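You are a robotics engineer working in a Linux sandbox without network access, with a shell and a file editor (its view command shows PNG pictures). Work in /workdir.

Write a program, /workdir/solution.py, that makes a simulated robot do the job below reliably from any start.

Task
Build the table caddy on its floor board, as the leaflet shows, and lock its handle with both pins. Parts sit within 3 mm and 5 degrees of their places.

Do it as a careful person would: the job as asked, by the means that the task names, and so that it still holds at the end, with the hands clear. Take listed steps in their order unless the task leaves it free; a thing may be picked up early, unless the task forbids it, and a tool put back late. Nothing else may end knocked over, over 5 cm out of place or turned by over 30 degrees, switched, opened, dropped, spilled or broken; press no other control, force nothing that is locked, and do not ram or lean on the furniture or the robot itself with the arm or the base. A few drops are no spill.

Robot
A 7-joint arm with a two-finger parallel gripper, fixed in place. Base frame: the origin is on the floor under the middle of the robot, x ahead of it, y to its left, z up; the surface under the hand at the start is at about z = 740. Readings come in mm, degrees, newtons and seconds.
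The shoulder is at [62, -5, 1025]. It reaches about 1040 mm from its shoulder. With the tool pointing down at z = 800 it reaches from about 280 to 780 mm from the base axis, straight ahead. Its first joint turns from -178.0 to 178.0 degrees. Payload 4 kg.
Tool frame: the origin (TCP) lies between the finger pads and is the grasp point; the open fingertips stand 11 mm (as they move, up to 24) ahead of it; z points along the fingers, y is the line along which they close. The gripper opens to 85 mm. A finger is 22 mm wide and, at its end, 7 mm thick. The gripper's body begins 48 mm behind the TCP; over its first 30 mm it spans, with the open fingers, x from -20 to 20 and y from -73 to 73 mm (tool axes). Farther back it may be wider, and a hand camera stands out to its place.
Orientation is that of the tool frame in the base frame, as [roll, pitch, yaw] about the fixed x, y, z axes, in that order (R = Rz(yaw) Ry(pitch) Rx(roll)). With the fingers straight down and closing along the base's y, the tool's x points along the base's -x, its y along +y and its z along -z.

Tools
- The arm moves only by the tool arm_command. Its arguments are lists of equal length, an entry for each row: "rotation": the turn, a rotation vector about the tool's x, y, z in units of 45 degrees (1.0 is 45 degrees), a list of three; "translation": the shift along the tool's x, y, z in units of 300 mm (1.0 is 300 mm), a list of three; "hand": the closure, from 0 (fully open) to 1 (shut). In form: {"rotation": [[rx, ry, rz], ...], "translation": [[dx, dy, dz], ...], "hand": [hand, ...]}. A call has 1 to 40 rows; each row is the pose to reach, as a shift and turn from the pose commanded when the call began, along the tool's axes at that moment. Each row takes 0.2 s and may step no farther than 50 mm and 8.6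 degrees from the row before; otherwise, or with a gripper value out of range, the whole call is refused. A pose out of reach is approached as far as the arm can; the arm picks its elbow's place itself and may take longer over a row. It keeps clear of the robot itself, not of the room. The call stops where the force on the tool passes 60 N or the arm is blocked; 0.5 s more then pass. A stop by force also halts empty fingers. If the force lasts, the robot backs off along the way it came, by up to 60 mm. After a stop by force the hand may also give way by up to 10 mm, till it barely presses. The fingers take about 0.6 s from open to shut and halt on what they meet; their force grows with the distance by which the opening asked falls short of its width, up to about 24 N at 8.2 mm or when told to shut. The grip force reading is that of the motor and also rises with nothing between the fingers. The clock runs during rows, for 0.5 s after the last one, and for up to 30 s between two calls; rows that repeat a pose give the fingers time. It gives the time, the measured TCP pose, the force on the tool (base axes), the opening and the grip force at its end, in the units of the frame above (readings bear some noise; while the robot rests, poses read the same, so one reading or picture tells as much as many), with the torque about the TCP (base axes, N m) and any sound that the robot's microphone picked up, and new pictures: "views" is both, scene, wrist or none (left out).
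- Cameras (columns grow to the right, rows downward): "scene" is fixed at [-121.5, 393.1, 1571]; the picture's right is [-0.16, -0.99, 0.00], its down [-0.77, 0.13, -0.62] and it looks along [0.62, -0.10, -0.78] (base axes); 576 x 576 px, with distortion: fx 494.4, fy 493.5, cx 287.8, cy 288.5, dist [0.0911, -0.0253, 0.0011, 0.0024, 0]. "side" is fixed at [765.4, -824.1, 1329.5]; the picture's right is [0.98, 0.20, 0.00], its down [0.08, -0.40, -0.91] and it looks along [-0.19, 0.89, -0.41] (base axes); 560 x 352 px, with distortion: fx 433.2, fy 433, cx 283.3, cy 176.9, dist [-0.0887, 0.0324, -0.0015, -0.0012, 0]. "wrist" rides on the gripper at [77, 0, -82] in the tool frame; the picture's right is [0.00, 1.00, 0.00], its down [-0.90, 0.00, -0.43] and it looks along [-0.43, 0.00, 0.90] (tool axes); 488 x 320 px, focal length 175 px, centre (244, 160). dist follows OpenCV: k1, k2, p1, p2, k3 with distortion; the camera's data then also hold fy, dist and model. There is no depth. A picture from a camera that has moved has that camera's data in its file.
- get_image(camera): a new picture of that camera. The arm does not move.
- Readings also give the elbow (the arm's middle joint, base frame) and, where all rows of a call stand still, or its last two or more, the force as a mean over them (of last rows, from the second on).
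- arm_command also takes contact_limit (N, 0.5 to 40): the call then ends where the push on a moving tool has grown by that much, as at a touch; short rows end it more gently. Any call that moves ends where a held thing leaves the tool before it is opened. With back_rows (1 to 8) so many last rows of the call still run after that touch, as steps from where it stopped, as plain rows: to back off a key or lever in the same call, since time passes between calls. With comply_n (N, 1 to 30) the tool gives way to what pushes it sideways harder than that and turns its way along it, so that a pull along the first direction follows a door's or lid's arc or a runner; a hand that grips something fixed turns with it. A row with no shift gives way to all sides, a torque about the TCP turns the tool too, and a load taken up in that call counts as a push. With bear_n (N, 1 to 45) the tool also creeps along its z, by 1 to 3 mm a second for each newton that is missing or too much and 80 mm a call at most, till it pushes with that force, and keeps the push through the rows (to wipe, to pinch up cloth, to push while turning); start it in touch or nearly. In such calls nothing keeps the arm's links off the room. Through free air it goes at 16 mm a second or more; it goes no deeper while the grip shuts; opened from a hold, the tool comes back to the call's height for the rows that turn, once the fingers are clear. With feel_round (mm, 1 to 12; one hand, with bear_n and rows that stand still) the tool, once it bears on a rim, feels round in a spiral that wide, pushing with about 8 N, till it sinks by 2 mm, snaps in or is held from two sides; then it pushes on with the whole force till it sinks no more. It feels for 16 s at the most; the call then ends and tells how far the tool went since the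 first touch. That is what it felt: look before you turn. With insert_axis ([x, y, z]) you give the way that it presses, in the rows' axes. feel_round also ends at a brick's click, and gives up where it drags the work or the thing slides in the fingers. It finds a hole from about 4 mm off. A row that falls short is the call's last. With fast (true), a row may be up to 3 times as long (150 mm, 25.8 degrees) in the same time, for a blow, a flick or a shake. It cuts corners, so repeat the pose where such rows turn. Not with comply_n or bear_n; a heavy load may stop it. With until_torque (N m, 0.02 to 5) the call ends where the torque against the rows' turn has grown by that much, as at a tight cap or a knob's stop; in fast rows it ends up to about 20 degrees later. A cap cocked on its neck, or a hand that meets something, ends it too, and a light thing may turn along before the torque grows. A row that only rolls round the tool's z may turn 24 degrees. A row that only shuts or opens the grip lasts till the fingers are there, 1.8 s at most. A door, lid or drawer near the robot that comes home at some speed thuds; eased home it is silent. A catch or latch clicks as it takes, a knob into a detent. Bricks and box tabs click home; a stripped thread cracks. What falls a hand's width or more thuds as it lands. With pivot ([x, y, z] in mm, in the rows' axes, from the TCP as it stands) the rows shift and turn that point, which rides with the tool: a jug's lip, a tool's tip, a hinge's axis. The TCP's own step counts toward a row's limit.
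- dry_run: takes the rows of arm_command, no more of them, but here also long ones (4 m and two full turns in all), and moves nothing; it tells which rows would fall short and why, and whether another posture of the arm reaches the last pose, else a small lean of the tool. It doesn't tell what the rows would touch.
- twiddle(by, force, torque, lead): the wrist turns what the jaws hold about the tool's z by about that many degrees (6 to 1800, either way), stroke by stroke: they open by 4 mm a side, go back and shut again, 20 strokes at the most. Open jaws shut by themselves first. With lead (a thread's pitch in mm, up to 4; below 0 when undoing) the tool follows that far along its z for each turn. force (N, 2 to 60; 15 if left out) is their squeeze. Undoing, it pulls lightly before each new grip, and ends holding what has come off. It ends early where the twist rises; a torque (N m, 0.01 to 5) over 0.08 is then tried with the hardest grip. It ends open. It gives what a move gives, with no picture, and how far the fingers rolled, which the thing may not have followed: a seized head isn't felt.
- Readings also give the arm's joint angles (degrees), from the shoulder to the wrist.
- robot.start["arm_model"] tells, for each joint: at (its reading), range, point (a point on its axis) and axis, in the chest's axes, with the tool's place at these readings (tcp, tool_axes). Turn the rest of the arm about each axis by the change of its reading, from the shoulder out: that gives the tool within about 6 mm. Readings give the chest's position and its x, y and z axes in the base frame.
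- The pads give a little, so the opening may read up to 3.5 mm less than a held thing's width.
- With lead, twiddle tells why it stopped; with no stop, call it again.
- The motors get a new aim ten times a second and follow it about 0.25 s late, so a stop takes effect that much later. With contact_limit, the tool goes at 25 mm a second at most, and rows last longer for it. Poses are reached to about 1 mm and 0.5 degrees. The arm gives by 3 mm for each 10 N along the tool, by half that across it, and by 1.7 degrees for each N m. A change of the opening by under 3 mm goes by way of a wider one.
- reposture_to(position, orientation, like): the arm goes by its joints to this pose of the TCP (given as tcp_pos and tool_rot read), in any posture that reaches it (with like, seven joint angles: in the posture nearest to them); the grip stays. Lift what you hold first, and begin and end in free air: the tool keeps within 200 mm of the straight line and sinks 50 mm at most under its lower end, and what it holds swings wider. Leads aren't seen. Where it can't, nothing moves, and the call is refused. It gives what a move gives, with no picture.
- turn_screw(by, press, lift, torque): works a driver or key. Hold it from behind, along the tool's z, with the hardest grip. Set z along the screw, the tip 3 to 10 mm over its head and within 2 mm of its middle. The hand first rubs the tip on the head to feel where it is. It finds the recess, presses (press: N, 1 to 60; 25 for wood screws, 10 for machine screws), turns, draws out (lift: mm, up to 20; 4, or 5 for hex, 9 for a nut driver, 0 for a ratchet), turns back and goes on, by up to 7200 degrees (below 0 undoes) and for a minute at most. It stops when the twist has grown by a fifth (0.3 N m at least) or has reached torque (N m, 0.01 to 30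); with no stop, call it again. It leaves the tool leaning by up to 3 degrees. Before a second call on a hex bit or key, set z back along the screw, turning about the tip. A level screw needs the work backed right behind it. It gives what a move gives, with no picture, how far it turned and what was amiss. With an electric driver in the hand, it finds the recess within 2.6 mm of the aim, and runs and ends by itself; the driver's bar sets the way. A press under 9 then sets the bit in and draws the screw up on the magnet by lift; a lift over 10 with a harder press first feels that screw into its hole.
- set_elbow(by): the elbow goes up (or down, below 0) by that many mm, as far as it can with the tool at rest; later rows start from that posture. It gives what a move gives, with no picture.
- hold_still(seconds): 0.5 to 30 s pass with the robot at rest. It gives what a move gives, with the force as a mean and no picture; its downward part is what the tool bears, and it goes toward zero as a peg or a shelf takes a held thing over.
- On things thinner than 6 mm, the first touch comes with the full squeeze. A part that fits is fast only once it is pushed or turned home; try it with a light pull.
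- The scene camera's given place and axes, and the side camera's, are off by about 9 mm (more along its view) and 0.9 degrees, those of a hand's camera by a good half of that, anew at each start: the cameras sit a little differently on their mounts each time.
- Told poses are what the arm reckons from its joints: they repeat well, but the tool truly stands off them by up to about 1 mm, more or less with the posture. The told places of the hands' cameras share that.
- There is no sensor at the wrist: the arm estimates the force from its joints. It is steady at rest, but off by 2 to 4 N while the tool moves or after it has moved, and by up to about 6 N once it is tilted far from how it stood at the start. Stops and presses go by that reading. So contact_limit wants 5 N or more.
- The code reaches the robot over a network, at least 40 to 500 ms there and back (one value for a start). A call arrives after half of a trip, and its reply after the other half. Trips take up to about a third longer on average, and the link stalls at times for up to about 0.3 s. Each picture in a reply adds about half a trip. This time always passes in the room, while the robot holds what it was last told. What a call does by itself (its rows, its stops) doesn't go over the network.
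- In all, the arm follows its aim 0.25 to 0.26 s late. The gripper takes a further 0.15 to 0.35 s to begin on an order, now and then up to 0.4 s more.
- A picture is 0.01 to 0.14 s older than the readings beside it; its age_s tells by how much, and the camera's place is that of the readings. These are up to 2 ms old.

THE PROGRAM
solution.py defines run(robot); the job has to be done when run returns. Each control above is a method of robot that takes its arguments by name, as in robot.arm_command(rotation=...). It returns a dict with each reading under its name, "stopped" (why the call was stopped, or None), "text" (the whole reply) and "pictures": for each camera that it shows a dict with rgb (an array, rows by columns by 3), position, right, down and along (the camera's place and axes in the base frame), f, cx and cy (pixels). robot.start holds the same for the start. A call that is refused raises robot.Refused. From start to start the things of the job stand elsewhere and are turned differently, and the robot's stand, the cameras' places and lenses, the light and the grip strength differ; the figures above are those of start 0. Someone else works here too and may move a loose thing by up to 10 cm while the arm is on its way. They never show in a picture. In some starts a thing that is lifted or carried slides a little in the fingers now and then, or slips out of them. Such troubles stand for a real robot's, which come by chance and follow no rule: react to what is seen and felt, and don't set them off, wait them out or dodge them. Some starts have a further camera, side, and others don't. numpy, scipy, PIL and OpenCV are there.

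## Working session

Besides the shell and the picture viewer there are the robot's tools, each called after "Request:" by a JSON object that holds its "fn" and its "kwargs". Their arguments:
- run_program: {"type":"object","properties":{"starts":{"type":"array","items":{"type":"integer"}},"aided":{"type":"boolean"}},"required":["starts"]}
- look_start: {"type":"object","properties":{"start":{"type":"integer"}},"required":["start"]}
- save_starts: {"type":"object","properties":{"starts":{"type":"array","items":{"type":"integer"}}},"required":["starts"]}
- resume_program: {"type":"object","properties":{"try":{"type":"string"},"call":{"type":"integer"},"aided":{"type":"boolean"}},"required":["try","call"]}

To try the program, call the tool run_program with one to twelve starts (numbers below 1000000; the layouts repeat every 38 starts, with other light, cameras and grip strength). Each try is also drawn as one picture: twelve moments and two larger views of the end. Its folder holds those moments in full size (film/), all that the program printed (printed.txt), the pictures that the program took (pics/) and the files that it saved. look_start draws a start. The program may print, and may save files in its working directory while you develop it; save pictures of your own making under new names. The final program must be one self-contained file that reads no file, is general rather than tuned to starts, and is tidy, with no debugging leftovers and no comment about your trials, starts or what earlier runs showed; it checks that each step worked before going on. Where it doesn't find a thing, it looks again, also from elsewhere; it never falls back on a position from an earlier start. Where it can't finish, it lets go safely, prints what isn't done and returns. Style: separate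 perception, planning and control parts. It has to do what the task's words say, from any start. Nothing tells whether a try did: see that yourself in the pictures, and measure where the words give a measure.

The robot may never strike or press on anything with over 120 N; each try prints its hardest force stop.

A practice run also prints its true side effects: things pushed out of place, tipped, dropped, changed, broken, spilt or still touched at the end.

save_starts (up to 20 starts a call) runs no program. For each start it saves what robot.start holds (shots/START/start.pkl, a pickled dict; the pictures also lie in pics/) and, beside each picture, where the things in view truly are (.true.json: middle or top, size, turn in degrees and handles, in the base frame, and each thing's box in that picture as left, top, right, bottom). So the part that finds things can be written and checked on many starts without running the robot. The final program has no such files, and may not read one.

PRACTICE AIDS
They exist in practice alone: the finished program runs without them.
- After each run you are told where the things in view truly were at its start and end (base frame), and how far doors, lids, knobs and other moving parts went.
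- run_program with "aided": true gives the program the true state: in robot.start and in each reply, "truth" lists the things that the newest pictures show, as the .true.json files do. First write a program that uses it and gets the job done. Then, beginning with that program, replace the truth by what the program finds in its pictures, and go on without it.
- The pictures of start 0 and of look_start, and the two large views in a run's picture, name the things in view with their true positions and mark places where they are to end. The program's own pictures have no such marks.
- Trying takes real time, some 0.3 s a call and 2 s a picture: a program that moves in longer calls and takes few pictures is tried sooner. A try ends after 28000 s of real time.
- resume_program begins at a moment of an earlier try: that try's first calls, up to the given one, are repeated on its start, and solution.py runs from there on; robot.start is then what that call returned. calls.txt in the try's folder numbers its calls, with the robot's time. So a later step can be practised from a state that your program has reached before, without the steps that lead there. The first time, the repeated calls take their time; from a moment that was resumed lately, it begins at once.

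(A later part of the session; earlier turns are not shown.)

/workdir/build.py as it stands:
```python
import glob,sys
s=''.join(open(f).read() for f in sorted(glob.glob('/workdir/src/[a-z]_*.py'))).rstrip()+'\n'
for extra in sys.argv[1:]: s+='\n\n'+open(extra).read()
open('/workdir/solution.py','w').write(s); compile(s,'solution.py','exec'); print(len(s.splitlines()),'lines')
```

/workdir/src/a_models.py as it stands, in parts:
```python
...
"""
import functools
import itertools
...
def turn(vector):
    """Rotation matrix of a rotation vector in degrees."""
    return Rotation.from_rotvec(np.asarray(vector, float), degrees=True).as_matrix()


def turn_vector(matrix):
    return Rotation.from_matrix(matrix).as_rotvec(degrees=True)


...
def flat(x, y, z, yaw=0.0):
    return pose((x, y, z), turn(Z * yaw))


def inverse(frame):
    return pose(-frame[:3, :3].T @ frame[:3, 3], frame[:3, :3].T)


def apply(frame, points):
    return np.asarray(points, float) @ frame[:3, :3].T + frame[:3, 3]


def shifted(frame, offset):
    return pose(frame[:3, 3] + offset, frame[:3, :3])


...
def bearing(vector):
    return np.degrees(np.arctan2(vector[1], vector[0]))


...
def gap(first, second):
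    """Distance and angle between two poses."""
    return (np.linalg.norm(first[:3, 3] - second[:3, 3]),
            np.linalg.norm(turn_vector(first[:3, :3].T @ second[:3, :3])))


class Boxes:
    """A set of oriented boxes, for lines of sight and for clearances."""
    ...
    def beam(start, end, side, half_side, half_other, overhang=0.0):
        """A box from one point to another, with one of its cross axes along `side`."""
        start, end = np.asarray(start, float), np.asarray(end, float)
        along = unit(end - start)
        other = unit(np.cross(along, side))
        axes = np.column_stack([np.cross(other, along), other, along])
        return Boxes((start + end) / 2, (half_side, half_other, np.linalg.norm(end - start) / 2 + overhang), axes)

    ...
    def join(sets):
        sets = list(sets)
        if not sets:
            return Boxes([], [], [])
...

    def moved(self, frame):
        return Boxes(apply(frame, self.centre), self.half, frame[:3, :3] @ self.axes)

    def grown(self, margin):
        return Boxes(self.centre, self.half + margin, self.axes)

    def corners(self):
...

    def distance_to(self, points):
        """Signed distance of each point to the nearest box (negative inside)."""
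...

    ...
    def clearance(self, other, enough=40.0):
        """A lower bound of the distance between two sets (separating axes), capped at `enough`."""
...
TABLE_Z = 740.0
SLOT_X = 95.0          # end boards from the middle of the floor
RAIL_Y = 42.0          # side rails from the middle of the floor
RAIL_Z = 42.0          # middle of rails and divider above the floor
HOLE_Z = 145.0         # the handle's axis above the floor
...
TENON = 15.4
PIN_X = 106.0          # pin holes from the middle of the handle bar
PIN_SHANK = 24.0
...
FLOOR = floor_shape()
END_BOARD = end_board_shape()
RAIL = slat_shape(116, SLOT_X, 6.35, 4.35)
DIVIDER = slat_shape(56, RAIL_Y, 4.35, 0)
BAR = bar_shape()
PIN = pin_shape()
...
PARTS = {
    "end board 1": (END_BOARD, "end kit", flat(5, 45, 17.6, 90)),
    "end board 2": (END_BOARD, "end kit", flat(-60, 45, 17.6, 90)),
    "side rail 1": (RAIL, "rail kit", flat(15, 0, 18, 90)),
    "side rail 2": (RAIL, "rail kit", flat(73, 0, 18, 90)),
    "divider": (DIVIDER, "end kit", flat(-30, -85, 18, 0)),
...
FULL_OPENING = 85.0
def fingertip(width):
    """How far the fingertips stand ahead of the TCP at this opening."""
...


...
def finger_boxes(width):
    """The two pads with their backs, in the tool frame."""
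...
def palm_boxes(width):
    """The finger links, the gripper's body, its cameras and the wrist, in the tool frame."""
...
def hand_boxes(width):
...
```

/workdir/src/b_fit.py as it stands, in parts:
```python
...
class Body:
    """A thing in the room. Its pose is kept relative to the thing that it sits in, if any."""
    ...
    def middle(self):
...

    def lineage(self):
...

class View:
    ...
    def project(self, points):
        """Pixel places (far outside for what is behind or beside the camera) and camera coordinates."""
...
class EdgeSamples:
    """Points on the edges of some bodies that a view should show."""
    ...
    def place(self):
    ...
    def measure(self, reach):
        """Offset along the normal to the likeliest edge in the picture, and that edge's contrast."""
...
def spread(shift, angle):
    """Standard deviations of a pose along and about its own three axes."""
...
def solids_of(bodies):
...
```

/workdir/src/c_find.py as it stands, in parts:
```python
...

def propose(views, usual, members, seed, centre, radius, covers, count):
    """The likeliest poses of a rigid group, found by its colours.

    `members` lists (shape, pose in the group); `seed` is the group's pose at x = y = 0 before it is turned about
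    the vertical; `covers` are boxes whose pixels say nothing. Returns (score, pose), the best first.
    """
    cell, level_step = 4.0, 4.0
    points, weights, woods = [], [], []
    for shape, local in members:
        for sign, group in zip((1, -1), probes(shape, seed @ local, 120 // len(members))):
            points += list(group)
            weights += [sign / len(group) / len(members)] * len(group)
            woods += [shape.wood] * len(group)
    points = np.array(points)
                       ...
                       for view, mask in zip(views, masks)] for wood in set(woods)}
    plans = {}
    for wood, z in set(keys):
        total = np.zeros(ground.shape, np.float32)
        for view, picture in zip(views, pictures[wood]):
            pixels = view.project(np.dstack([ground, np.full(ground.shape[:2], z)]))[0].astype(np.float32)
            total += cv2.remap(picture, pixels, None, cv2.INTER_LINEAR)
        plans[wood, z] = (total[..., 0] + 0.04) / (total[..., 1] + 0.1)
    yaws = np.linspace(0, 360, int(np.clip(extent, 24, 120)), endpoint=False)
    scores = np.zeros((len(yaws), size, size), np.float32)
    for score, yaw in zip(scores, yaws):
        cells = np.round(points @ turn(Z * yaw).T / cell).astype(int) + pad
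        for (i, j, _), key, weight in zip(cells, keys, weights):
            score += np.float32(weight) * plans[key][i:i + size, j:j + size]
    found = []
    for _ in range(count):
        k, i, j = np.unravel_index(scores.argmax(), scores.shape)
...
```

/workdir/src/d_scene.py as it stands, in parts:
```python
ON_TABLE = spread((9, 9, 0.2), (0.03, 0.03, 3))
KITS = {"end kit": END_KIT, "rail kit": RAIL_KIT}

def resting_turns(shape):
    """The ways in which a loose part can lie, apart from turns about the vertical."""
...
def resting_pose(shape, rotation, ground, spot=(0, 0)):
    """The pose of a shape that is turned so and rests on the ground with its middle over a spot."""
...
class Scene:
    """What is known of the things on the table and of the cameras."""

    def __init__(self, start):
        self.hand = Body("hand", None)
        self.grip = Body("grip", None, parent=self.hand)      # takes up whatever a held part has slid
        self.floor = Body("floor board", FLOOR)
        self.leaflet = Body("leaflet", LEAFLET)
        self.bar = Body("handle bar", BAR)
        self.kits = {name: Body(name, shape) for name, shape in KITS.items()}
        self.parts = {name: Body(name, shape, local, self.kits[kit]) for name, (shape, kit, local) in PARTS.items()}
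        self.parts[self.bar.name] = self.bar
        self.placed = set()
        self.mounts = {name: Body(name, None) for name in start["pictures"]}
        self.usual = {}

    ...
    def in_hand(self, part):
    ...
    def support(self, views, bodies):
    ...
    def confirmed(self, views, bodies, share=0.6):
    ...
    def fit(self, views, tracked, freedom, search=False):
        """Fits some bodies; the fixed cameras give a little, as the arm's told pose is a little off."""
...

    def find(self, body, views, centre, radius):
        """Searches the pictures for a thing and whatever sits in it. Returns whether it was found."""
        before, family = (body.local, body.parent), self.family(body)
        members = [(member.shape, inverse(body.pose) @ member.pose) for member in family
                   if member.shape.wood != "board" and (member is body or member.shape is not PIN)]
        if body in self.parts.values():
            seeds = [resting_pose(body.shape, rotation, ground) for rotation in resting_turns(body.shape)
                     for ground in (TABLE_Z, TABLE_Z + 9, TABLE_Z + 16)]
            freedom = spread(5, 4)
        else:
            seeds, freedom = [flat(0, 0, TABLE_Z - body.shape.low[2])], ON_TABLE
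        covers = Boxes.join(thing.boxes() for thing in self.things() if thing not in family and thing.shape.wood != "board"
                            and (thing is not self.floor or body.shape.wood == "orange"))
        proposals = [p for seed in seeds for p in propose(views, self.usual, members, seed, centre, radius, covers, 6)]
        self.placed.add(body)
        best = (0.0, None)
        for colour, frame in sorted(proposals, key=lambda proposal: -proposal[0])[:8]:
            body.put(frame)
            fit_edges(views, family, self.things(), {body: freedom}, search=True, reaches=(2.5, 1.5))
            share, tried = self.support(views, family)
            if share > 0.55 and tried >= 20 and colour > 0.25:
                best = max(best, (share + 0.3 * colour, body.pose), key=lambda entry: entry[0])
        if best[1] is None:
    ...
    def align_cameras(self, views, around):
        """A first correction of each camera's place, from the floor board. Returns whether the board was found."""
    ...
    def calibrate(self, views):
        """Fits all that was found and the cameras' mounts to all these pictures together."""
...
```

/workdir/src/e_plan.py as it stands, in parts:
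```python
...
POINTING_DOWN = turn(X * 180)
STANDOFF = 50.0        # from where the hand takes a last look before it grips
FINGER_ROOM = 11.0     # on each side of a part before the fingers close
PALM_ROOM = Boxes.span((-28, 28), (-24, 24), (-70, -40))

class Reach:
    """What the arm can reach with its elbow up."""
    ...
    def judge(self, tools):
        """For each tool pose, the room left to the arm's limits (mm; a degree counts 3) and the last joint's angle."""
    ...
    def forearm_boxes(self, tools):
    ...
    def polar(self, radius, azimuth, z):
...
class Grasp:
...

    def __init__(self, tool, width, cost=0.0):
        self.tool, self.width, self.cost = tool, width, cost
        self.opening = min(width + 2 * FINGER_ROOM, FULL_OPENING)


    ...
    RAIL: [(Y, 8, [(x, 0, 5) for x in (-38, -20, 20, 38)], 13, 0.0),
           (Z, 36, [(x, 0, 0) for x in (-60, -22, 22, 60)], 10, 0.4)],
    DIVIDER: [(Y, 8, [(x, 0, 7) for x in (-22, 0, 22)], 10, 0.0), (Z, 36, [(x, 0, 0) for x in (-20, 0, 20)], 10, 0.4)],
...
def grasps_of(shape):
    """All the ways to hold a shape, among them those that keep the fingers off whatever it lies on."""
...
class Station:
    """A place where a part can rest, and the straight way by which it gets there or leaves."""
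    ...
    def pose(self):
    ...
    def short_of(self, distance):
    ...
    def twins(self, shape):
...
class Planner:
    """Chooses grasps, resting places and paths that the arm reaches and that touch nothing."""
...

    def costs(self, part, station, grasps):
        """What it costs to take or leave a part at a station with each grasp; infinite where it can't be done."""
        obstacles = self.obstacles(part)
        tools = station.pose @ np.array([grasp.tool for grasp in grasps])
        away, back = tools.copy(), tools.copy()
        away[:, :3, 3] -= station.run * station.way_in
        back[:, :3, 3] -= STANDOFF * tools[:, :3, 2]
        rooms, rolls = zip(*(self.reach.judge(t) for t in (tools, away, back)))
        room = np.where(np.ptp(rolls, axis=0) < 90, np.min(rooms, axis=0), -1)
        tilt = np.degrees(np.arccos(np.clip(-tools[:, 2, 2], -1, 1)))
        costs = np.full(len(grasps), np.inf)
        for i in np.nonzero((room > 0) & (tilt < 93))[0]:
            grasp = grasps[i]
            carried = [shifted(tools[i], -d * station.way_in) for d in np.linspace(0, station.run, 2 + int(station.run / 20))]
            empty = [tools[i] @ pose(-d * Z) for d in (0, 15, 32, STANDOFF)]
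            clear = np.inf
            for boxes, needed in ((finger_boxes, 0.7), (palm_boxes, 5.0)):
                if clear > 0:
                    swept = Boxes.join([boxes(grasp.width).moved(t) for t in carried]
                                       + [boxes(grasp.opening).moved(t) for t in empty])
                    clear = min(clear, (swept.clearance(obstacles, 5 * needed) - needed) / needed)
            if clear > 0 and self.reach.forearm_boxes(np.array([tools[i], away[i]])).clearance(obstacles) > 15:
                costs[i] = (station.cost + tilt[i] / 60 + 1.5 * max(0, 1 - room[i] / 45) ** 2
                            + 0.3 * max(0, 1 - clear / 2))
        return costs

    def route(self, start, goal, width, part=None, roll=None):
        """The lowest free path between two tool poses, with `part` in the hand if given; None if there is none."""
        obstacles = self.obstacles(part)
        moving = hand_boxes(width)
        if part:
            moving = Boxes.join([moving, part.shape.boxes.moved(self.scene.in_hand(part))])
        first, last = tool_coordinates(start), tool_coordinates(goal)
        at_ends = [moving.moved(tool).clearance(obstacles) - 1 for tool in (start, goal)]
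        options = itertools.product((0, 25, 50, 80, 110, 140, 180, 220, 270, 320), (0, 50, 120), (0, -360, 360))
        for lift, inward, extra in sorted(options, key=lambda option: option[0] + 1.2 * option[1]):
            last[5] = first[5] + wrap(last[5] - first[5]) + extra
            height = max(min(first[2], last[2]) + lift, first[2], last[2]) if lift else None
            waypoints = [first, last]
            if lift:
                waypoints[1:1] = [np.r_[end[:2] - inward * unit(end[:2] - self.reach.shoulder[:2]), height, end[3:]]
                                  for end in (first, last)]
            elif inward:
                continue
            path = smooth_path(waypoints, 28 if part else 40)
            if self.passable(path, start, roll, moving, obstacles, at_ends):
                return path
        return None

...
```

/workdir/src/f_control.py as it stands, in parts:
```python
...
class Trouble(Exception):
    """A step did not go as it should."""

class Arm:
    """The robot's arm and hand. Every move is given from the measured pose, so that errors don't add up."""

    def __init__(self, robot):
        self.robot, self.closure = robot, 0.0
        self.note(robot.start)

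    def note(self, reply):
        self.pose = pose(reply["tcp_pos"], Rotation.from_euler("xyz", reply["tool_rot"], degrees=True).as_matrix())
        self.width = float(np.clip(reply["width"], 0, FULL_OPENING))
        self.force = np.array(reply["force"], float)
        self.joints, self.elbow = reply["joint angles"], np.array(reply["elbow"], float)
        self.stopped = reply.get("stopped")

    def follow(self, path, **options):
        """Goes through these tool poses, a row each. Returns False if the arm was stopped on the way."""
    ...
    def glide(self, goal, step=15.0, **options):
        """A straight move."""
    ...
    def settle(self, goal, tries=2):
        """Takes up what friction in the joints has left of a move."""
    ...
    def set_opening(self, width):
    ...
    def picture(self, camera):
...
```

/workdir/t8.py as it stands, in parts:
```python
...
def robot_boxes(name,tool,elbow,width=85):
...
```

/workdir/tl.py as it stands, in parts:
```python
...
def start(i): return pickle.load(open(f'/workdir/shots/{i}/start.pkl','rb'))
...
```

```bash
cd /workdir && python - <<'E'
s=open('src/c_find.py').read()
s=s.replace("def propose(views, usual, members, seed, centre, radius, covers, count):","def propose(views, usual, members, seed, centre, radius, covers, count, headings=(0, 360)):")
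s=s.replace("the vertical; `covers` are","the vertical within `headings`; `covers` are")
s=s.replace('''    `members` lists (shape, pose in the group); `seed` is the group's pose at x = y = 0 before it is turned about
    the vertical within `headings`; `covers` are boxes whose pixels say nothing. Returns (score, pose), the best first.
''','''    `members` lists (shape, pose in the group); `seed` is the group's pose at x = y = 0 before it is turned about
    the vertical within `headings`; `covers` are boxes whose pixels say nothing. Returns (score, pose), best first.
''')
s=s.replace("yaws = np.linspace(0, 360, int(np.clip(extent, 24, 120)), endpoint=False)","yaws = np.arange(*headings, 360 / np.clip(extent, 24, 120))")
open('src/c_find.py','w').write(s)

s=open('src/d_scene.py').read()
s=s.replace('''        proposals = [p for seed in seeds for p in propose(views, self.usual, members, seed, centre, radius, covers, 6)]
''','''        headings = bearing(centre) + np.array([-160, -20]) if body is self.leaflet else (0, 360)    # it faces the robot
        proposals = [proposal for seed in seeds
                     for proposal in propose(views, self.usual, members, seed, centre, radius, covers, 6, headings)]
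''')
s=s.replace('''    def __init__(self, start):
        self.hand = Body("hand", None)
''','''    def __init__(self, start, hand):
        self.hand = hand
''')
s=s.replace('''    def find(self, body''','''    def follow_up(self, body, views):
        """Corrects the pose of a thing at rest, and of what it sits in. Returns whether it is there."""
        root = body.lineage()[-1]
        family = self.family(root)
        saved = [member.local for member in family]
        for looseness in (1, 4):
            freedom = {member: PLAY[member.shape] for member in family[1:]}
            freedom[root] = (spread(1.5, 1.0) if root in self.parts.values() else AT_REST) * looseness
            self.fit(views, family, freedom, search=looseness > 1)
            if self.confirmed(views, [body], 0.72) and self.confirmed(views, family, 0.72):
                return True
            for member, local in zip(family, saved):
                member.local = local
        return False

    def follow_hold(self, part, views):
        """Corrects where a part sits in the fingers. Returns whether it is there."""
        self.fit(views, [part], {self.grip: SLIDE}, search=True)
        return self.confirmed(views, [part])

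    def find(self, body''')
s=s.replace('''KITS = {''','''AT_REST = spread((1.5, 1.5, 0.7), (0.08, 0.08, 0.4))
SLIDE = spread((3, 0.3, 4), (0.3, 2.5, 0.3))       # of a held part, in the tool's axes
PLAY = {END_BOARD: spread((0.15, 0.15, 0.1), (0.4, 0.1, 0.2)), RAIL: spread((0.3, 0.2, 0.1), (0.5, 0.05, 0.1)),
        DIVIDER: spread((0.3, 0.2, 0.1), (0.5, 0.1, 0.2)), BAR: spread((1.5, 0.3, 0.3), (0.7, 0.1, 0.1)),
        PIN: spread(0.3, 1.0)}                      # of a part in its holder or its seat
KITS = {''')
open('src/d_scene.py','w').write(s)

s=open('src/e_plan.py').read()
s=s.replace('''    def __init__(self, tool, width, cost=0.0):
        self.tool, self.width, self.cost = tool, width, cost
        self.opening = min(width + 2 * FINGER_ROOM, FULL_OPENING)
''','''    def __init__(self, tool, width, cost=0.0):
        self.tool, self.width, self.cost = tool, width, cost
''')
s=s.replace("FINGER_ROOM = 11.0     # on each side of a part before the fingers close","FINGER_ROOMS = (10.0, 6.0, 3.5)     # on each side of a part before the fingers close, the widest that fits")
a=s.index('    def costs(self'); b=s.index('    def route(self')
s=s[:a]+'''    def hand_room(self, tools, width, obstacles):
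        """How well the hand clears the obstacles at these poses: 0 is barely, 2 and more is amply."""
        room = np.inf
        for boxes, needed in ((finger_boxes(width), 0.7), (palm_boxes(width), 5.0)):
            if room > 0:
                swept = Boxes.join(boxes.moved(tool) for tool in tools)
                room = min(room, swept.clearance(obstacles, 3 * needed) / needed - 1)
        return room

    def opening(self, tool, width, obstacles):
        """The opening with which the fingers can come to a grasp or leave it, and their room; 0 room if none."""
        tools = [tool @ pose(-distance * Z) for distance in (0, 15, 32, STANDOFF)]
        for rank, side in enumerate(FINGER_ROOMS):
            room = self.hand_room(tools, width + 2 * side, obstacles)
            if room > 0:
                break
        return width + 2 * side, max(room, 0) / (1 + rank)

    def costs(self, part, station, grasps):
        """What it costs to take or leave a part at a station with each grasp; infinite where it can't be done."""
        obstacles = self.obstacles(part)
        tools = station.pose @ np.array([grasp.tool for grasp in grasps])
        away, back = tools.copy(), tools.copy()
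        away[:, :3, 3] -= station.run * station.way_in
        back[:, :3, 3] -= STANDOFF * tools[:, :3, 2]
        margins, rolls = zip(*(self.reach.judge(t) for t in (tools, away, back)))
        margin = np.where(np.ptp(rolls, axis=0) < 90, np.min(margins, axis=0), -1)
        tilt = np.degrees(np.arccos(np.clip(-tools[:, 2, 2], -1, 1)))
        costs = np.full(len(grasps), np.inf)
        for i in np.nonzero((margin > 0) & (tilt < 93))[0]:
            way = np.linspace(0, station.run, 2 + int(station.run / 20))
            room = self.hand_room([shifted(tools[i], -d * station.way_in) for d in way], grasps[i].width, obstacles)
            if room > 0:
                room = min(room, self.opening(tools[i], grasps[i].width, obstacles)[1])
            if room > 0 and self.reach.forearm_boxes(np.array([tools[i], away[i]])).clearance(obstacles) > 15:
                costs[i] = station.cost + tilt[i] / 60 + 1.5 * max(0, 1 - margin[i] / 45) ** 2 + 0.15 * (2 - room)
        return costs

    def cheapest(self, part, grasps, so_far, stations):
        """The best (cost, grasp, station), given what each grasp has cost so far."""
        usable = np.nonzero(np.isfinite(so_far))[0]
        best = (np.inf, None, None)
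        for station in stations if len(usable) else []:
            costs = so_far[usable] + self.costs(part, station, [grasps[i] for i in usable])
            if costs.min() < best[0]:
                best = (costs.min(), grasps[usable[costs.argmin()]], station)
        return best

    def direct(self, part, source, goals):
        """The best way to bring a part from where it rests to one of the goals in one grasp."""
        grasps = grasps_of(part.shape)
        taking = np.array([grasp.cost for grasp in grasps]) + self.costs(part, source, grasps)
        return self.cheapest(part, grasps, taking, [twin for goal in goals for twin in goal.twins(part.shape)])

    def by_way_of_rest(self, part, grasps, so_far, goals):
        """The best first move to a resting place from which one or two more grasps bring a part to a goal."""
        rests, every = self.rests(part), grasps_of(part.shape)
        if not rests:
            return np.inf, None, None
        holding = np.array([grasp.cost for grasp in every]) + 3
        at_rest = np.array([self.costs(part, rest, every) for rest in rests])
        finish = holding + np.min([self.costs(part, twin, every) for goal in goals for twin in goal.twins(part.shape)], axis=0)
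        once = (at_rest + finish).min(1)
        twice = (at_rest + holding + (at_rest + once[:, None]).min(0)).min(1)
        for rest, onward in zip(rests, np.minimum(once, twice)):
            rest.cost += onward
        return self.cheapest(part, grasps, so_far, [rest for rest in rests if np.isfinite(rest.cost)])

    def free_spots(self, part, count):
        """Places on the table, among the things on it, that have most room around them."""
        things = [body for body in self.scene.things() if body is not part]
        outline = cv2.convexHull(Boxes.join(body.boxes() for body in things).corners()[:, :2].astype(np.float32))
        grid = np.array([self.reach.polar(radius, azimuth, TABLE_Z + 5) for radius in range(380, 640, 30)
                         for azimuth in range(-90, 135, 3)])
        grid = grid[[cv2.pointPolygonTest(outline, tuple(spot[:2]), True) > 15 for spot in grid]]
        lying = Boxes.join(body.boxes() for body in things)
        standing = Boxes.join(body.boxes() for body in things if body.shape.wood != "board")
        room, ground = lying.distance_to(grid), np.full(len(grid), TABLE_Z)
        for kit in self.scene.kits.values():
            inside = (kit.shape.high[:2] - np.abs(apply(inverse(kit.pose), grid)[:, :2])).min(1)
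            holders = Boxes.join([standing, kit.boxes().subset(slice(1, None))])
            on_board = np.minimum(inside + 15, holders.distance_to(grid + 9 * Z))
            room, ground = np.where(inside > 15, on_board, room), np.where(inside > 15, kit.pose[2, 3], ground)
        merit = np.minimum(room, 60) + 0.3 * np.minimum(standing.distance_to(grid + 60 * Z), 200)
        spots = []
        for _ in range(count):
            best = merit.argmax()
            spots.append((grid[best, :2], ground[best]))
            merit[np.linalg.norm(grid - grid[best], axis=1) < 110] = -np.inf
        return spots

    def rests(self, part):
        """Places where a part can be put down to take it in another grasp."""
        shape, stations = part.shape, []
        turns = [(rotation @ twin[:3, :3], 0.0) for rotation in resting_turns(shape)[:2] for twin in shape.twins]
        if shape in (RAIL, DIVIDER, BAR):
            turns += [(turn(Y * angle), 1.0) for angle in (90, -90)]
        turns = list({tuple(np.round(rotation[2]) + 0): (rotation, cost) for rotation, cost in turns}.values())
        others = Boxes.join(body.boxes() for body in self.scene.things() if body is not part)
        for (spot, ground), (rotation, cost), yaw in itertools.product(self.free_spots(part, 3), turns, range(0, 360, 45)):
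            frame = resting_pose(shape, turn(Z * yaw) @ rotation, ground, spot)
            if shape.boxes.moved(shifted(frame, 6 * Z)).clearance(others) > 5:
                stations.append(Station(frame, cost=cost))
        for name, (own_shape, kit, local) in PARTS.items():
            holder = Station(local, self.scene.kits[kit], depth=HOLDER_DEPTH[own_shape], cost=0.5)
            if own_shape is shape and shape.boxes.moved(holder.pose).clearance(
                    Boxes.join(body.boxes() for body in self.scene.parts.values() if body is not part)) > 2:
                stations += holder.twins(shape)
        return stations

'''+s[b:]
s=s.replace("PALM_ROOM =","HOLDER_DEPTH = {END_BOARD: TENON, RAIL: 12.0, DIVIDER: 12.0, PIN: PIN_SHANK, BAR: 0.0}\nPALM_ROOM =")
s=s.replace("           (Z, 36, [(x, 0, 0) for x in (-60, -22, 22, 60)], 10, 0.4)],","           (Y, 8, [(x, 0, 9) for x in (-22, 22)], 7, 0.3), (Z, 36, [(x, 0, 0) for x in (-60, -22, 22, 60)], 10, 0.4)],")
open('src/e_plan.py','w').write(s)

s=open('src/a_models.py').read()
s=s.replace('''    def moved(self, frame):''','''    def subset(self, chosen):
        return Boxes(self.centre[chosen], self.half[chosen], self.axes[chosen])

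    def moved(self, frame):''')
open('src/a_models.py','w').write(s)

s=open('src/f_control.py').read()
s=s.replace('''        self.robot, self.closure = robot, 0.0
''','''        self.robot, self.closure, self.hand = robot, 0.0, Body("hand", None)
''')
s=s.replace('''        self.width = float''','''        self.hand.local = self.pose
        self.width = float''')
s+='''class Worker:
    """The skills: looking, travelling, taking a part and putting it somewhere."""

    def __init__(self, robot):
        self.arm, self.reach = Arm(robot), Reach(robot.start)
        self.scene = Scene(robot.start, self.arm.hand)
        self.planner = Planner(self.scene, self.reach)
        self.held, self.grasp = None, None
        self.first_views = [self.view(name, picture) for name, picture in robot.start["pictures"].items()]

    # ---- looking

    def view(self, name, picture):
        tool = self.arm.pose
        boxes = hand_boxes(round(self.arm.width)).grown(1.5).moved(tool)
        if name == "wrist":
            eye = np.array([picture["position"]], float)
            boxes = boxes.subset([boxes.subset(i).distance_to(eye)[0] > 8 for i in range(len(boxes.centre))])
        else:
            ends = (apply(tool, -self.reach.hand * Z), self.reach.shoulder)
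            boxes = Boxes.join([boxes] + [Boxes.beam(end, self.arm.elbow, Z, 55, 55, 45) for end in ends])
        return self.scene.view(name, picture, boxes)

    def look(self, cameras=None):
        self.arm.rest()
        return [self.view(name, self.arm.picture(name)) for name in cameras or self.scene.mounts]

    def lookout(self, spot, height, roll):
        """A tool pose over a spot, drawn in as far as the arm needs, with the last joint at about `roll`."""
        azimuth = self.reach.azimuth(spot)
        radius = max(np.linalg.norm(spot[:2] - self.reach.shoulder[:2]), 340)
        while True:
            tool = pose(self.reach.polar(radius, azimuth, height), turn(Z * (azimuth + roll)) @ POINTING_DOWN)
            if self.reach.judge(tool[None])[0][0] > 35 or radius < 340:
                return tool
            radius -= 15

    def look_from_above(self, spot, roll, cameras=None):
        self.travel(self.lookout(spot, LOOKOUT_Z, roll))
        return self.look(cameras)

    def seek(self, body, views):
        """Finds a thing that is not where it was thought to be, looking from further places if need be."""
        spot, views = body.middle() if body.lineage()[-1] is not self.scene.hand else self.arm.pose[:3, 3], list(views)
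        if views and self.scene.find(body, views, spot, 160):
            return
        for swing, roll in ((0, 80), (0, -80), (-22, 140), (22, -140), (-40, 0), (40, 0)):
            with contextlib.suppress(Trouble):
                views += self.look_from_above(apply(flat(0, 0, 0, swing), spot), roll)
            recent = [view for view in views if view.name == "wrist"] + [v for v in views[-3:] if v.name != "wrist"]
            if self.scene.find(body, recent, spot, 260 if swing == 0 else 520):
                return
        raise GiveUp(f"the {body.name} is nowhere to be seen")

    def check_on(self, body, views):
        """Makes sure that a thing at rest is where it is thought to be; if not, finds it and raises Trouble."""
        before = body.pose
        if not self.scene.follow_up(body, views):
            raise Moved(body)
        distance, angle = gap(before, body.pose)
        if distance > 7 or angle > 5:
            raise Trouble(f"the {body.name} has shifted")

    # ---- moving

    def travel(self, goal):
        """Takes the hand to a pose through free air."""
        path = self.planner.route(self.arm.pose, goal, round(self.arm.width), self.held, self.arm.joints[6])
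        if path is None:
            raise Trouble("no free way for the arm")
        arrived = self.arm.follow(path)
        self.check_hold()
        distance, angle = gap(self.arm.pose, goal)
        if not arrived or distance > 8 or angle > 4:
            raise Trouble(f"the arm did not get through ({self.arm.stopped})")

    def feel_to(self, goal, limit=8.0):
        """A straight move that ends at a touch. Returns how far it fell short."""
        self.arm.glide(goal, step=5.0, contact_limit=limit)
        self.check_hold()
        return gap(self.arm.pose, goal)[0]

    def check_hold(self):
        if self.held and abs(self.arm.width - self.grasp.width) > 2.5:
            part, self.held = self.held, None
            part.put(part.pose)
            self.scene.placed.discard(part)
            raise Trouble(f"the {part.name} has left the fingers")

    def carrying(self, frame):
        """The tool pose that brings the held part to this pose."""
        return frame @ inverse(self.scene.in_hand(self.held))

    # ---- taking and putting

    def take(self, part, grasp, source):
        arm, scene = self.arm, self.scene
        opening = self.planner.opening(part.pose @ grasp.tool, grasp.width, self.planner.obstacles(part))[0]
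        arm.set_opening(opening)
        self.travel(part.pose @ grasp.tool @ pose(-STANDOFF * Z))
        self.check_on(part, self.look())
        tool = part.pose @ grasp.tool
        arm.glide(tool @ pose((8 - STANDOFF) * Z))
        if self.feel_to(tool @ pose(-8 * Z)) > 3 or self.feel_to(tool) > 3:
            arm.glide(tool @ pose(-STANDOFF * Z))
            raise Trouble(f"the fingers met something on the way to the {part.name}")
        arm.settle(tool)
        miss = inverse(tool) @ arm.pose
        arm.set_opening(0)
        if abs(arm.width - grasp.width) > 2:
            arm.set_opening(opening)
            arm.glide(tool @ pose(-STANDOFF * Z))
            raise Trouble(f"the fingers missed the {part.name}")
        unmoved = pose(miss[:3, 3] * (1, 0, 1), turn(turn_vector(miss[:3, :3]) * Y))    # the pads centre the part
        scene.grip.local, part.parent, part.local = np.eye(4), scene.grip, inverse(grasp.tool @ unmoved)
        self.held, self.grasp = part, grasp
        if source.run:
            arm.glide(shifted(arm.pose, -source.run * source.way_in), step=6.0)
            self.check_hold()

    def line_up(self, station):
        """Measures the held part and its station, and brings the part to just before the way in."""
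        for _ in range(4):
            views = self.look()
            self.check_hold()
            if not self.scene.follow_hold(self.held, views):
                raise Trouble(f"the {self.held.name} is not seen where it should be in the fingers")
            if station.parent:
                self.check_on(station.parent, views)
            goal = self.carrying(station.short_of(station.depth + 5))
            distance, angle = gap(self.arm.pose, goal)
            self.arm.glide(goal, step=6.0)
            if distance < 2 and angle < 0.8:
                return

    def push_in(self, station, offset):
        """Moves the held part along its way in till it meets something. Returns how far it is from its place."""
        stages = np.append(np.arange(station.depth + 1.5, 4, -16.5), -4)
        for distance in stages:
            goal = shifted(self.carrying(station.short_of(distance)), offset)
            if self.feel_to(goal, 9.0) > 3 and distance > 0:
                break
            if distance > station.depth:
                self.arm.settle(goal)
        return (station.pose - self.held.pose)[:3, 3] @ station.way_in

    def put(self, station):
        """Brings the held part to a station and lets go of it there."""
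        part = self.held
        self.travel(self.carrying(station.short_of(station.run)))
        for x, y in RETRY_OFFSETS:
            self.line_up(station)
            if self.push_in(station, station.pose[:3, :3] @ (x, y, 0)) < 2.0:
                return self.let_go(station)
            self.arm.glide(shifted(self.carrying(station.short_of(station.depth + 5)), 3 * Z), step=6.0)
        raise Trouble(f"the {part.name} does not go in")

    def slide(self, station):
        """Pushes the held bar along its length into a hole, and on to a station."""
        self.line_up(station)
        for distance in np.append(np.arange(station.depth + 1.5, station.depth - 16, -16.5), np.linspace(station.depth - 15, 0, 4)[1:]):
            if self.feel_to(self.carrying(station.short_of(distance)), 7.0) > 3:
                break
            if distance == station.depth - 15:
                self.check_on(station.parent, self.look())
        views = self.look()
        self.scene.follow_hold(self.held, views)
        self.check_on(station.parent, views)
        self.arm.settle(self.carrying(station.pose))
        self.let_go(station)

    def let_go(self, station):
        part, self.held = self.held, None
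        tool = self.arm.pose
        part.put(station.pose, station.parent)
        self.scene.placed.add(part)
        self.arm.set_opening(self.planner.opening(tool, self.grasp.width, self.planner.obstacles(part))[0])
        self.arm.glide(tool @ pose(-STANDOFF * Z), step=10.0)


'''
s=s.replace('''class Arm:''','''class Moved(Trouble):
    """A thing is not where it was thought to be."""

    def __init__(self, body):
        super().__init__(f"the {body.name} is not where it was")
        self.body = body


class GiveUp(Exception):
    """The job cannot be finished."""


LOOKOUT_Z = 1060.0
RETRY_OFFSETS = [(0, 0), (0, 0), (1.2, 0), (-1.2, 0), (0, 1.2), (0, -1.2), (2.4, 0), (-2.4, 0)]


class Arm:''')
open('src/f_control.py','w').write(s)
s=open('src/a_models.py').read().replace("import functools","import contextlib\nimport functools"); open('src/a_models.py','w').write(s)
E
cat > src/g_job.py <<'E'
# ======================================================================================
# The job
# ======================================================================================

class Job(Worker):
    """The leaflet's steps, in their order."""

    def survey(self):
        """Finds everything on the table and corrects the cameras' places."""
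        scene, arm = self.scene, self.arm
        camera = next(view for view in self.first_views if view.name == "scene").pose
        spot = apply(camera, Z * (TABLE_Z - camera[2, 3]) / camera[2, 2])
        seed = flat(0, 0, TABLE_Z - FLOOR.low[2])
        spot = propose(self.first_views, scene.usual, [(FLOOR, np.eye(4))], seed, spot, 450, Boxes.join([]), 1)[0][1][:3, 3]
        arm.glide(shifted(arm.pose, max(0, LOOKOUT_Z - arm.pose[2, 3]) * Z), step=30)
        self.straighten_arm()
        side = np.sign(arm.joints[6])
        views = []
        for swing, roll in ((0, 150), (-8, 70), (8, -70)):
            views += self.look_from_above(apply(flat(0, 0, 0, swing * side), spot) * (0.9 if swing == 0 else 1), roll * side)
        if not scene.align_cameras(views, spot):
            raise GiveUp("the floor board is nowhere to be seen")
        for body in (scene.kits["end kit"], scene.leaflet, scene.kits["rail kit"], scene.bar):
            if not scene.find(body, views, scene.floor.middle(), 520):
                body.put(scene.floor.pose)
                self.seek(body, views)
            scene.calibrate(views)
        for roll in (-140, -50, 45, 140):
            with contextlib.suppress(Trouble):
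                self.travel(self.lookout(scene.floor.middle(), 900, roll * side))
                views += self.look(["wrist"])
        scene.calibrate(views)

    def straighten_arm(self):
        joints = self.arm.joints
        if joints[1] < 0 or abs(joints[4]) > 45:
            azimuth = self.reach.azimuth(self.arm.pose[:3, 3])
            self.arm.note(self.arm.robot.reposture_to(
                position=self.arm.pose[:3, 3].tolist(), orientation=[180, 0, azimuth + 120], like=[azimuth, 20, 0, 80, 0, 80, 120]))

    def source_of(self, part):
        return Station(part.pose, depth=HOLDER_DEPTH[part.shape] if part.parent else 0)

    def fill(self, shape, seats):
        """Puts parts of one shape into their seats, the hardest seat first."""
        seats = list(seats)
        while seats:
            spare = [p for p in self.scene.parts.values() if p.shape is shape and self.scene.floor not in p.lineage()]
            plans = [min(((*self.planner.direct(part, self.source_of(part), [seat]), part, seat) for part in spare),
                         key=lambda plan: plan[0]) for seat in seats]
            cost, grasp, station, part, seat = max(plans, key=lambda plan: plan[0])
            if grasp is None:
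                raise GiveUp(f"no way to bring the {part.name} to its place")
            self.take(part, grasp, self.source_of(part))
            self.put(station)
            self.check_on(part, self.look())
            seats.remove(seat)

    def build(self):
        floor, bar = self.scene.floor, self.scene.bar
        self.fill(END_BOARD, [Station(flat(x, 0, 0, 90), floor, depth=TENON) for x in (-SLOT_X, SLOT_X)])
        self.fill(RAIL, [Station(flat(0, y, RAIL_Z), floor, depth=36) for y in (-RAIL_Y, RAIL_Y)])
        self.fill(DIVIDER, [Station(flat(0, 0, RAIL_Z, 90), floor, depth=36)])
        entries = [Station(flat(-side * SLOT_X, 0, HOLE_Z), floor, side * X, depth=131) for side in (1, -1)]
        cost, grasp, station = self.planner.direct(bar, self.source_of(bar), entries)
        self.take(bar, grasp, self.source_of(bar))
        self.travel(self.carrying(station.short_of(station.run)))
        self.slide(station)
        self.check_on(bar, self.look())
        home = Station(shifted(station.local, SLOT_X * station.local_way), floor, station.local_way, depth=36, run=SLOT_X)
        source = Station(bar.pose, run=0)
        grasps = grasps_of(BAR)
        taking = np.array([g.cost for g in grasps]) + self.planner.costs(bar, source, grasps)
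        cost, grasp, home = self.planner.cheapest(bar, grasps, taking, [home])
        self.take(bar, grasp, source)
        self.slide(home)
        bar.local = flat(0, 0, HOLE_Z)
        self.check_on(bar, self.look())
        self.fill(PIN, [Station(flat(x, 0, 8, 90), bar, depth=PIN_SHANK) for x in (-PIN_X, PIN_X)])
        self.look_from_above(floor.middle(), 0)


def run(robot):
    job = Job(robot)
    job.survey()
    job.build()
E
cat > x_debug.py <<'E'
import pickle, time, traceback, sys
np.set_printoptions(suppress=True,precision=2,linewidth=200)
_LOG=open('log.txt','w'); _D={'n':0,'truth':None,'t':0,'calls':0,'pics':0}
def _p(*a): print(f"[{_D['calls']:3d} {_D['t']:5.0f}]",*a,file=_LOG,flush=True)
def _p6(T): return np.r_[T[:3,3],turn_vector(T[:3,:3])]
class _Robot:
    def __init__(s,r): s.r=r; s.start=r.start; s.Refused=r.Refused
    def __getattr__(s,k):
        f=getattr(s.r,k)
        def g(**kw):
            rep=f(**kw); _D['calls']+=1; _D['t']=rep.get('time',_D['t']) or _D['t']
            if rep.get('truth'): _D['truth']=rep['truth']
            if k!='get_image':
                snd=[l for l in rep['text'].splitlines() if 'sound' in l.lower() or 'heard' in l.lower()]
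                if rep.get('stopped') or snd or (k=='arm_command' and 'contact_limit' in kw): _p('   ',k,len(kw.get('hand',[])),np.array(rep['tcp_pos']),'F',np.array(rep['force']),'w',rep['width'],(rep.get('stopped') or '')[:70],snd or '')
            return rep
        return g
_NAMES={END_BOARD:'end board',RAIL:'side rail',DIVIDER:'short divider',BAR:'handle bar',PIN:'locking pin',FLOOR:'caddy floor'}
def _err(b):
    c=[t for t in _D['truth'] or [] if t['name']==_NAMES.get(b.shape)]
    if not c: return ''
    t=min(c,key=lambda t:np.linalg.norm(t['centre']-b.middle())); return f"err {np.round(b.middle()-t['centre'],1)} tilt {t['tilt']}"
def _overlay(views,bodies,scene,tag):
    ims=[]
    for v in views[:3]:
        S=EdgeSamples(v,bodies,solids_of(scene.things())); s=2 if v.name=='wrist' else 4
        im=cv2.resize(v.rgb,None,fx=s,fy=s,interpolation=cv2.INTER_CUBIC)
        if S.count:
            off,con=S.measure(1.5)
            for p,o,c in zip(S.pixels,off,con):
                q=(p+0.5)*s-0.5; cv2.circle(im,(int(q[0]*16),int(q[1]*16)),12,(0,255,0) if abs(o)<0.7 and c>0.04 else (255,0,255),-1,cv2.LINE_AA,4)
        if v.name!='wrist':
            c=np.clip(v.project(bodies[-1].middle())[0],80,v.size-80).astype(int); im=im[(c[1]-80)*s:(c[1]+80)*s,(c[0]-70)*s:(c[0]+70)*s]
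        ims.append(cv2.copyMakeBorder(im,0,max(0,640-im.shape[0]),0,0,0)[:640])
    cv2.imwrite(f"o{_D['calls']:03d}_{tag}.jpg",np.hstack(ims)[...,::-1],[1,88])
def _state(scene):
    B=[scene.hand,scene.grip,scene.floor,scene.leaflet,*scene.kits.values(),*scene.parts.values()]
    return dict(bodies={b.name:(b.local.copy(),b.parent.name if b.parent else None,b in scene.placed) for b in B},mounts={n:m.local.copy() for n,m in scene.mounts.items()},usual=scene.usual)
def _dump(scene,views,tag,extra):
    vs=[dict(name=v.name,png=cv2.imencode('.png',v.rgb)[1],told=v.told,focal=v.focal,centre=v.centre,dist=v.distortion,boxes=(v.robot_boxes.centre,v.robot_boxes.half,v.robot_boxes.axes)) for v in views]
    pickle.dump(dict(state=_state(scene),views=vs,truth=_D['truth'],extra=extra),open(f"d{_D['calls']:03d}_{tag}.pkl",'wb'))
def _wrap(cls,name,pre=None,post=None):
    f=getattr(cls,name)
    def g(self,*a,**k):
        x=pre(self,*a,**k) if pre else None
        r=f(self,*a,**k)
        if post: post(self,x,r,*a,**k)
        return r
    setattr(cls,name,g)
def _sup(s,views,bodies): return ' '.join(f'{v.name[:2]}{a:.2f}/{n}' for v in views[:3] for a,n in [s.support([v],bodies)])
def _pre_up(s,b,views,*a,**k): _dump(s,views,'up',b.name); return b.pose
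def _post_up(s,x,r,b,views,*a,**k):
    _p('follow_up',b.name,r,'moved',_p6(inverse(x)@b.pose),_sup(s,views,[b]),_err(b)); _overlay(views,s.family(b.lineage()[-1])[:-1]+[s.family(b.lineage()[-1])[-1]],s,'up')
def _pre_hold(s,b,views,*a,**k): _dump(s,views,'hold',b.name)
def _post_hold(s,x,r,b,views,*a,**k): _p('hold',b.name,r,'grip',_p6(s.grip.local),_sup(s,views,[b]),_err(b)); _overlay(views,[b],s,'hold')
_wrap(Scene,'follow_up',_pre_up,_post_up); _wrap(Scene,'follow_hold',_pre_hold,_post_hold)
_wrap(Scene,'find',lambda s,b,views,*a,**k:_dump(s,views,'find',(b.name,a)) if _D['calls']>40 else None,lambda s,x,r,b,views,*a,**k:_p('find',b.name,r,_p6(b.pose),f'{s.support(views,[b])[0]:.2f}',_err(b)))
def _desc(s,g,part): return f'w{g.width:.0f} tip{np.round(apply(g.tool,Z*fingertip(g.width)))} tilt{np.degrees(np.arccos(min(1,-(part@g.tool)[2,2]))):.0f}'
_wrap(Worker,'take',lambda s,part,g,src:_p('TAKE',part.name,_desc(s,g,part.pose)),lambda s,x,r,*a:_p('  taken w',s.arm.width,np.array(s.arm.joints)))
_wrap(Worker,'put',lambda s,st:_p('PUT',st.parent and st.parent.name,_p6(st.local),_desc(s,s.grasp,st.pose)))
_wrap(Worker,'slide',lambda s,st:_p('SLIDE',_p6(st.local),_desc(s,s.grasp,st.pose)))
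_wrap(Worker,'push_in',None,lambda s,x,r,st,*a:_p('  pushed: short',round(r,1),'off',_p6(inverse(st.pose)@s.held.pose),np.array(s.arm.joints)))
_ti=Trouble.__init__
def _tinit(s,*a): Exception.__init__(s,*a); _p('TROUBLE',*a)
Trouble.__init__=_tinit
_run=run
def run(robot):
    t=time.process_time()
    try: _run(_Robot(robot))
    except Exception: _p(traceback.format_exc()); print(traceback.format_exc()[-300:])
    _p('cpu',time.process_time()-t)
E
python build.py x_debug.py; df -h /workdir | tail -1
```

```text
1610 lines
/dev/vda        252G  1.9G   80G   3% /
```

Request:
{"fn": "run_program", "kwargs": {"starts": [0], "aided": true}}

```text
start 0: the program ran to its end; ended at 103 s after 63 calls; force stops 0; side effects: none; picture: runs/007_start0/film.png
truly, at the start (base frame, mm): caddy floor middle [510.0, 331.0, 748.0], turned 70.0 degrees; end board middle [244.0, 601.0, 845.0], turned 51.0 degrees; side rail middle [692.0, 91.0, 767.0], turned 37.0 degrees; end board middle [295.0, 560.0, 845.0], turned 51.0 degrees; side rail middle [727.0, 45.0, 767.0], turned 37.0 degrees; short divider middle [186.0, 480.0, 767.0], turned -39.0 degrees; handle bar middle [686.0, 148.0, 757.0], turned -144.0 degrees; locking pin middle [280.0, 438.0, 779.0], turned -39.0 degrees; locking pin middle [330.0, 500.0, 779.0], turned -39.0 degrees; caddy leaflet middle [683.0, 514.0, 873.0], turned -45.0 degrees; parts board middle [683.0, 103.0, 750.0], turned -53.0 degrees; parts board middle [263.0, 528.0, 757.0], turned -39.0 degrees
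truly, at the end (base frame, mm): caddy floor middle [510.0, 331.0, 748.0], turned 70.0 degrees; end board middle [244.0, 601.0, 845.0], turned 51.0 degrees; side rail middle [692.0, 91.0, 767.0], turned 37.0 degrees; end board middle [543.0, 420.0, 834.0], turned -20.0 degrees; side rail middle [727.0, 45.0, 767.0], turned 37.0 degrees; short divider middle [186.0, 480.0, 767.0], turned -39.0 degrees; handle bar middle [686.0, 148.0, 757.0], turned -144.0 degrees; locking pin middle [280.0, 438.0, 779.0], turned -39.0 degrees; locking pin middle [330.0, 500.0, 779.0], turned -39.0 degrees; caddy leaflet middle [683.0, 514.0, 873.0], turned -45.0 degrees; parts board middle [263.0, 528.0, 757.0], turned -39.0 degrees; parts board middle [683.0, 103.0, 750.0], turned -53.0 degrees
k)
  File "solution.py", line 1371, in take
    self.travel(part.pose @ grasp.tool @ pose(-STANDOFF * Z))
    ~~~~~~~~~~~^^^^^^^^^^^^^^^^^^^^^^^^^^^^^^^^^^^^^^^^^^^^^^
  File "solution.py", line 1341, in travel
    raise Trouble("no free way for the arm")
<run_path>.Trouble: no free way for the arm
```

```bash
cd /workdir && cat runs/007_start0/log.txt | cut -c1-220; ls runs/007_start0; wc -l src/*.py
```

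```text
[ 16    16] find end kit True [261.81 528.44 748.66  -0.14  -0.14 -38.65] 0.86 
[ 16    16] find leaflet True [616.89 447.56 740.71  -0.    -0.   -44.9 ] 0.79 
[ 16    16] find rail kit True [682.02 102.53 748.87  -0.01   0.   -52.48] 0.88 
[ 16    16] find handle bar True [685.73 147.58 756.97  -1.89  -0.83  36.6 ] 0.99 err [-0.3 -0.4 -0. ] tilt 0
[ 28    55] TAKE end board 1 w12 tip[  0.   0. 118.] tilt0
[ 34    66] follow_up end board 1 True moved [-0.46  0.19 -0.29  0.16 -0.   -0.11] sc0.96/51 wr0.97/73 si1.00/35 err [-1.5 -1.  -1.5] tilt 0
[ 36    70]     arm_command 9 [293.8 559.1 916.3] F [-1.6  0.1  1.4] w 32.0  
[ 37    72]     arm_command 4 [293.9 558.3 908. ] F [-1.6 -0.7  1. ] w 32.0  
[ 41    78]   taken w 11.9 [ 66.5  45.4  -1.3  56.7   0.6  78.2 -16.1]
[ 41    78] PUT floor board [-95.   0.   0.   0.   0.  90.] w12 tip[  0.   0. 118.] tilt0
[ 46    84] hold end board 1 True grip [ 0.61  0.77  0.33 -0.09 -0.33  0.05] sc0.94/49 wr0.91/81 si0.93/44 err [-0.5 -0.1 -0.9] tilt 1
[ 46    84] follow_up floor board True moved [-0.14  0.07  0.02 -0.01 -0.02 -0.01] sc0.99/105 wr0.91/129 si0.95/64 err [-0.4 -0.8 -0.6] tilt 0
[ 51    87] hold end board 1 True grip [ 0.75  0.76 -0.79 -0.08  0.12 -0.06] sc0.98/49 wr0.91/85 si0.93/44 err [-0.6 -0.8 -0.2] tilt 0
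[ 51    87] follow_up floor board True moved [-0.04  0.28  0.18 -0.01 -0.01 -0.02] sc0.97/103 wr0.93/134 si0.97/59 err [-0.1 -0.8 -0.4] tilt 0
[ 53    91]     arm_command 3 [540.4 420.3 913.2] F [ 0.4 -1.2 -1.2] w 11.9  
[ 56    95]     arm_command 7 [540.8 420.8 896.8] F [-3.2 -0.3  6.8] w 11.9  
[ 56    95]   pushed: short 0.4 off [ 0.68  0.54  0.39  0.3  -0.31 -0.06] [ 46.5  52.4  14.5  52.1 -12.1  76.5 -54.7]
[ 62   101] follow_up end board 1 True moved [ 0.1  -0.03 -0.41  0.08 -0.05 -0.05] sc0.91/45 wr0.96/77 si0.97/39 err [-0.9 -0.5 -1.2] tilt 0
[ 62   101] TAKE end board 2 w12 tip[  0.   0. 118.] tilt0
[ 63   103] TROUBLE no free way for the arm
[ 63   103] Traceback (most recent call last):
  File "solution.py", line 1608, in run
    try: _run(_Robot(robot))
         ~~~~^^^^^^^^^^^^^^^
  File "solution.py", line 1537, in run
    job.build()
    ~~~~~~~~~^^
  File "solution.py", line 1512, in build
    self.fill(END_BOARD, [Station(flat(x, 0, 0, 90), floor, depth=TENON) for x in (-SLOT_X, SLOT_X)])
    ~~~~~~~~~^^^^^^^^^^^^^^^^^^^^^^^^^^^^^^^^^^^^^^^^^^^^^^^^^^^^^^^^^^^^^^^^^^^^^^^^^^^^^^^^^^^^^^^^
  File "solution.py", line 1505, in fill
    self.take(part, grasp, self.source_of(part))
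    ~~~~~~~~~^^^^^^^^^^^^^^^^^^^^^^^^^^^^^^^^^^^
  File "solution.py", line 1585, in g
    r=f(self,*a,**k)
  File "solution.py", line 1371, in take
    self.travel(part.pose @ grasp.tool @ pose(-STANDOFF * Z))
    ~~~~~~~~~~~^^^^^^^^^^^^^^^^^^^^^^^^^^^^^^^^^^^^^^^^^^^^^^
  File "solution.py", line 1341, in travel
    raise Trouble("no free way for the arm")
<run_path>.Trouble: no free way for the arm

[ 63   103] cpu 23.923008112
calls.txt
d034_up.pkl
d046_hold.pkl
d046_up.pkl
d051_hold.pkl
d051_up.pkl
d062_up.pkl
film
film.png
log.txt
o034_up.jpg
o046_hold.jpg
o046_up.jpg
o051_hold.jpg
o051_up.jpg
o062_up.jpg
pics
printed.txt
solution.py
  369 src/a_models.py
  248 src/b_fit.py
   95 src/c_find.py
  166 src/d_scene.py
  314 src/e_plan.py
  259 src/f_control.py
   86 src/g_job.py
 1537 total
```

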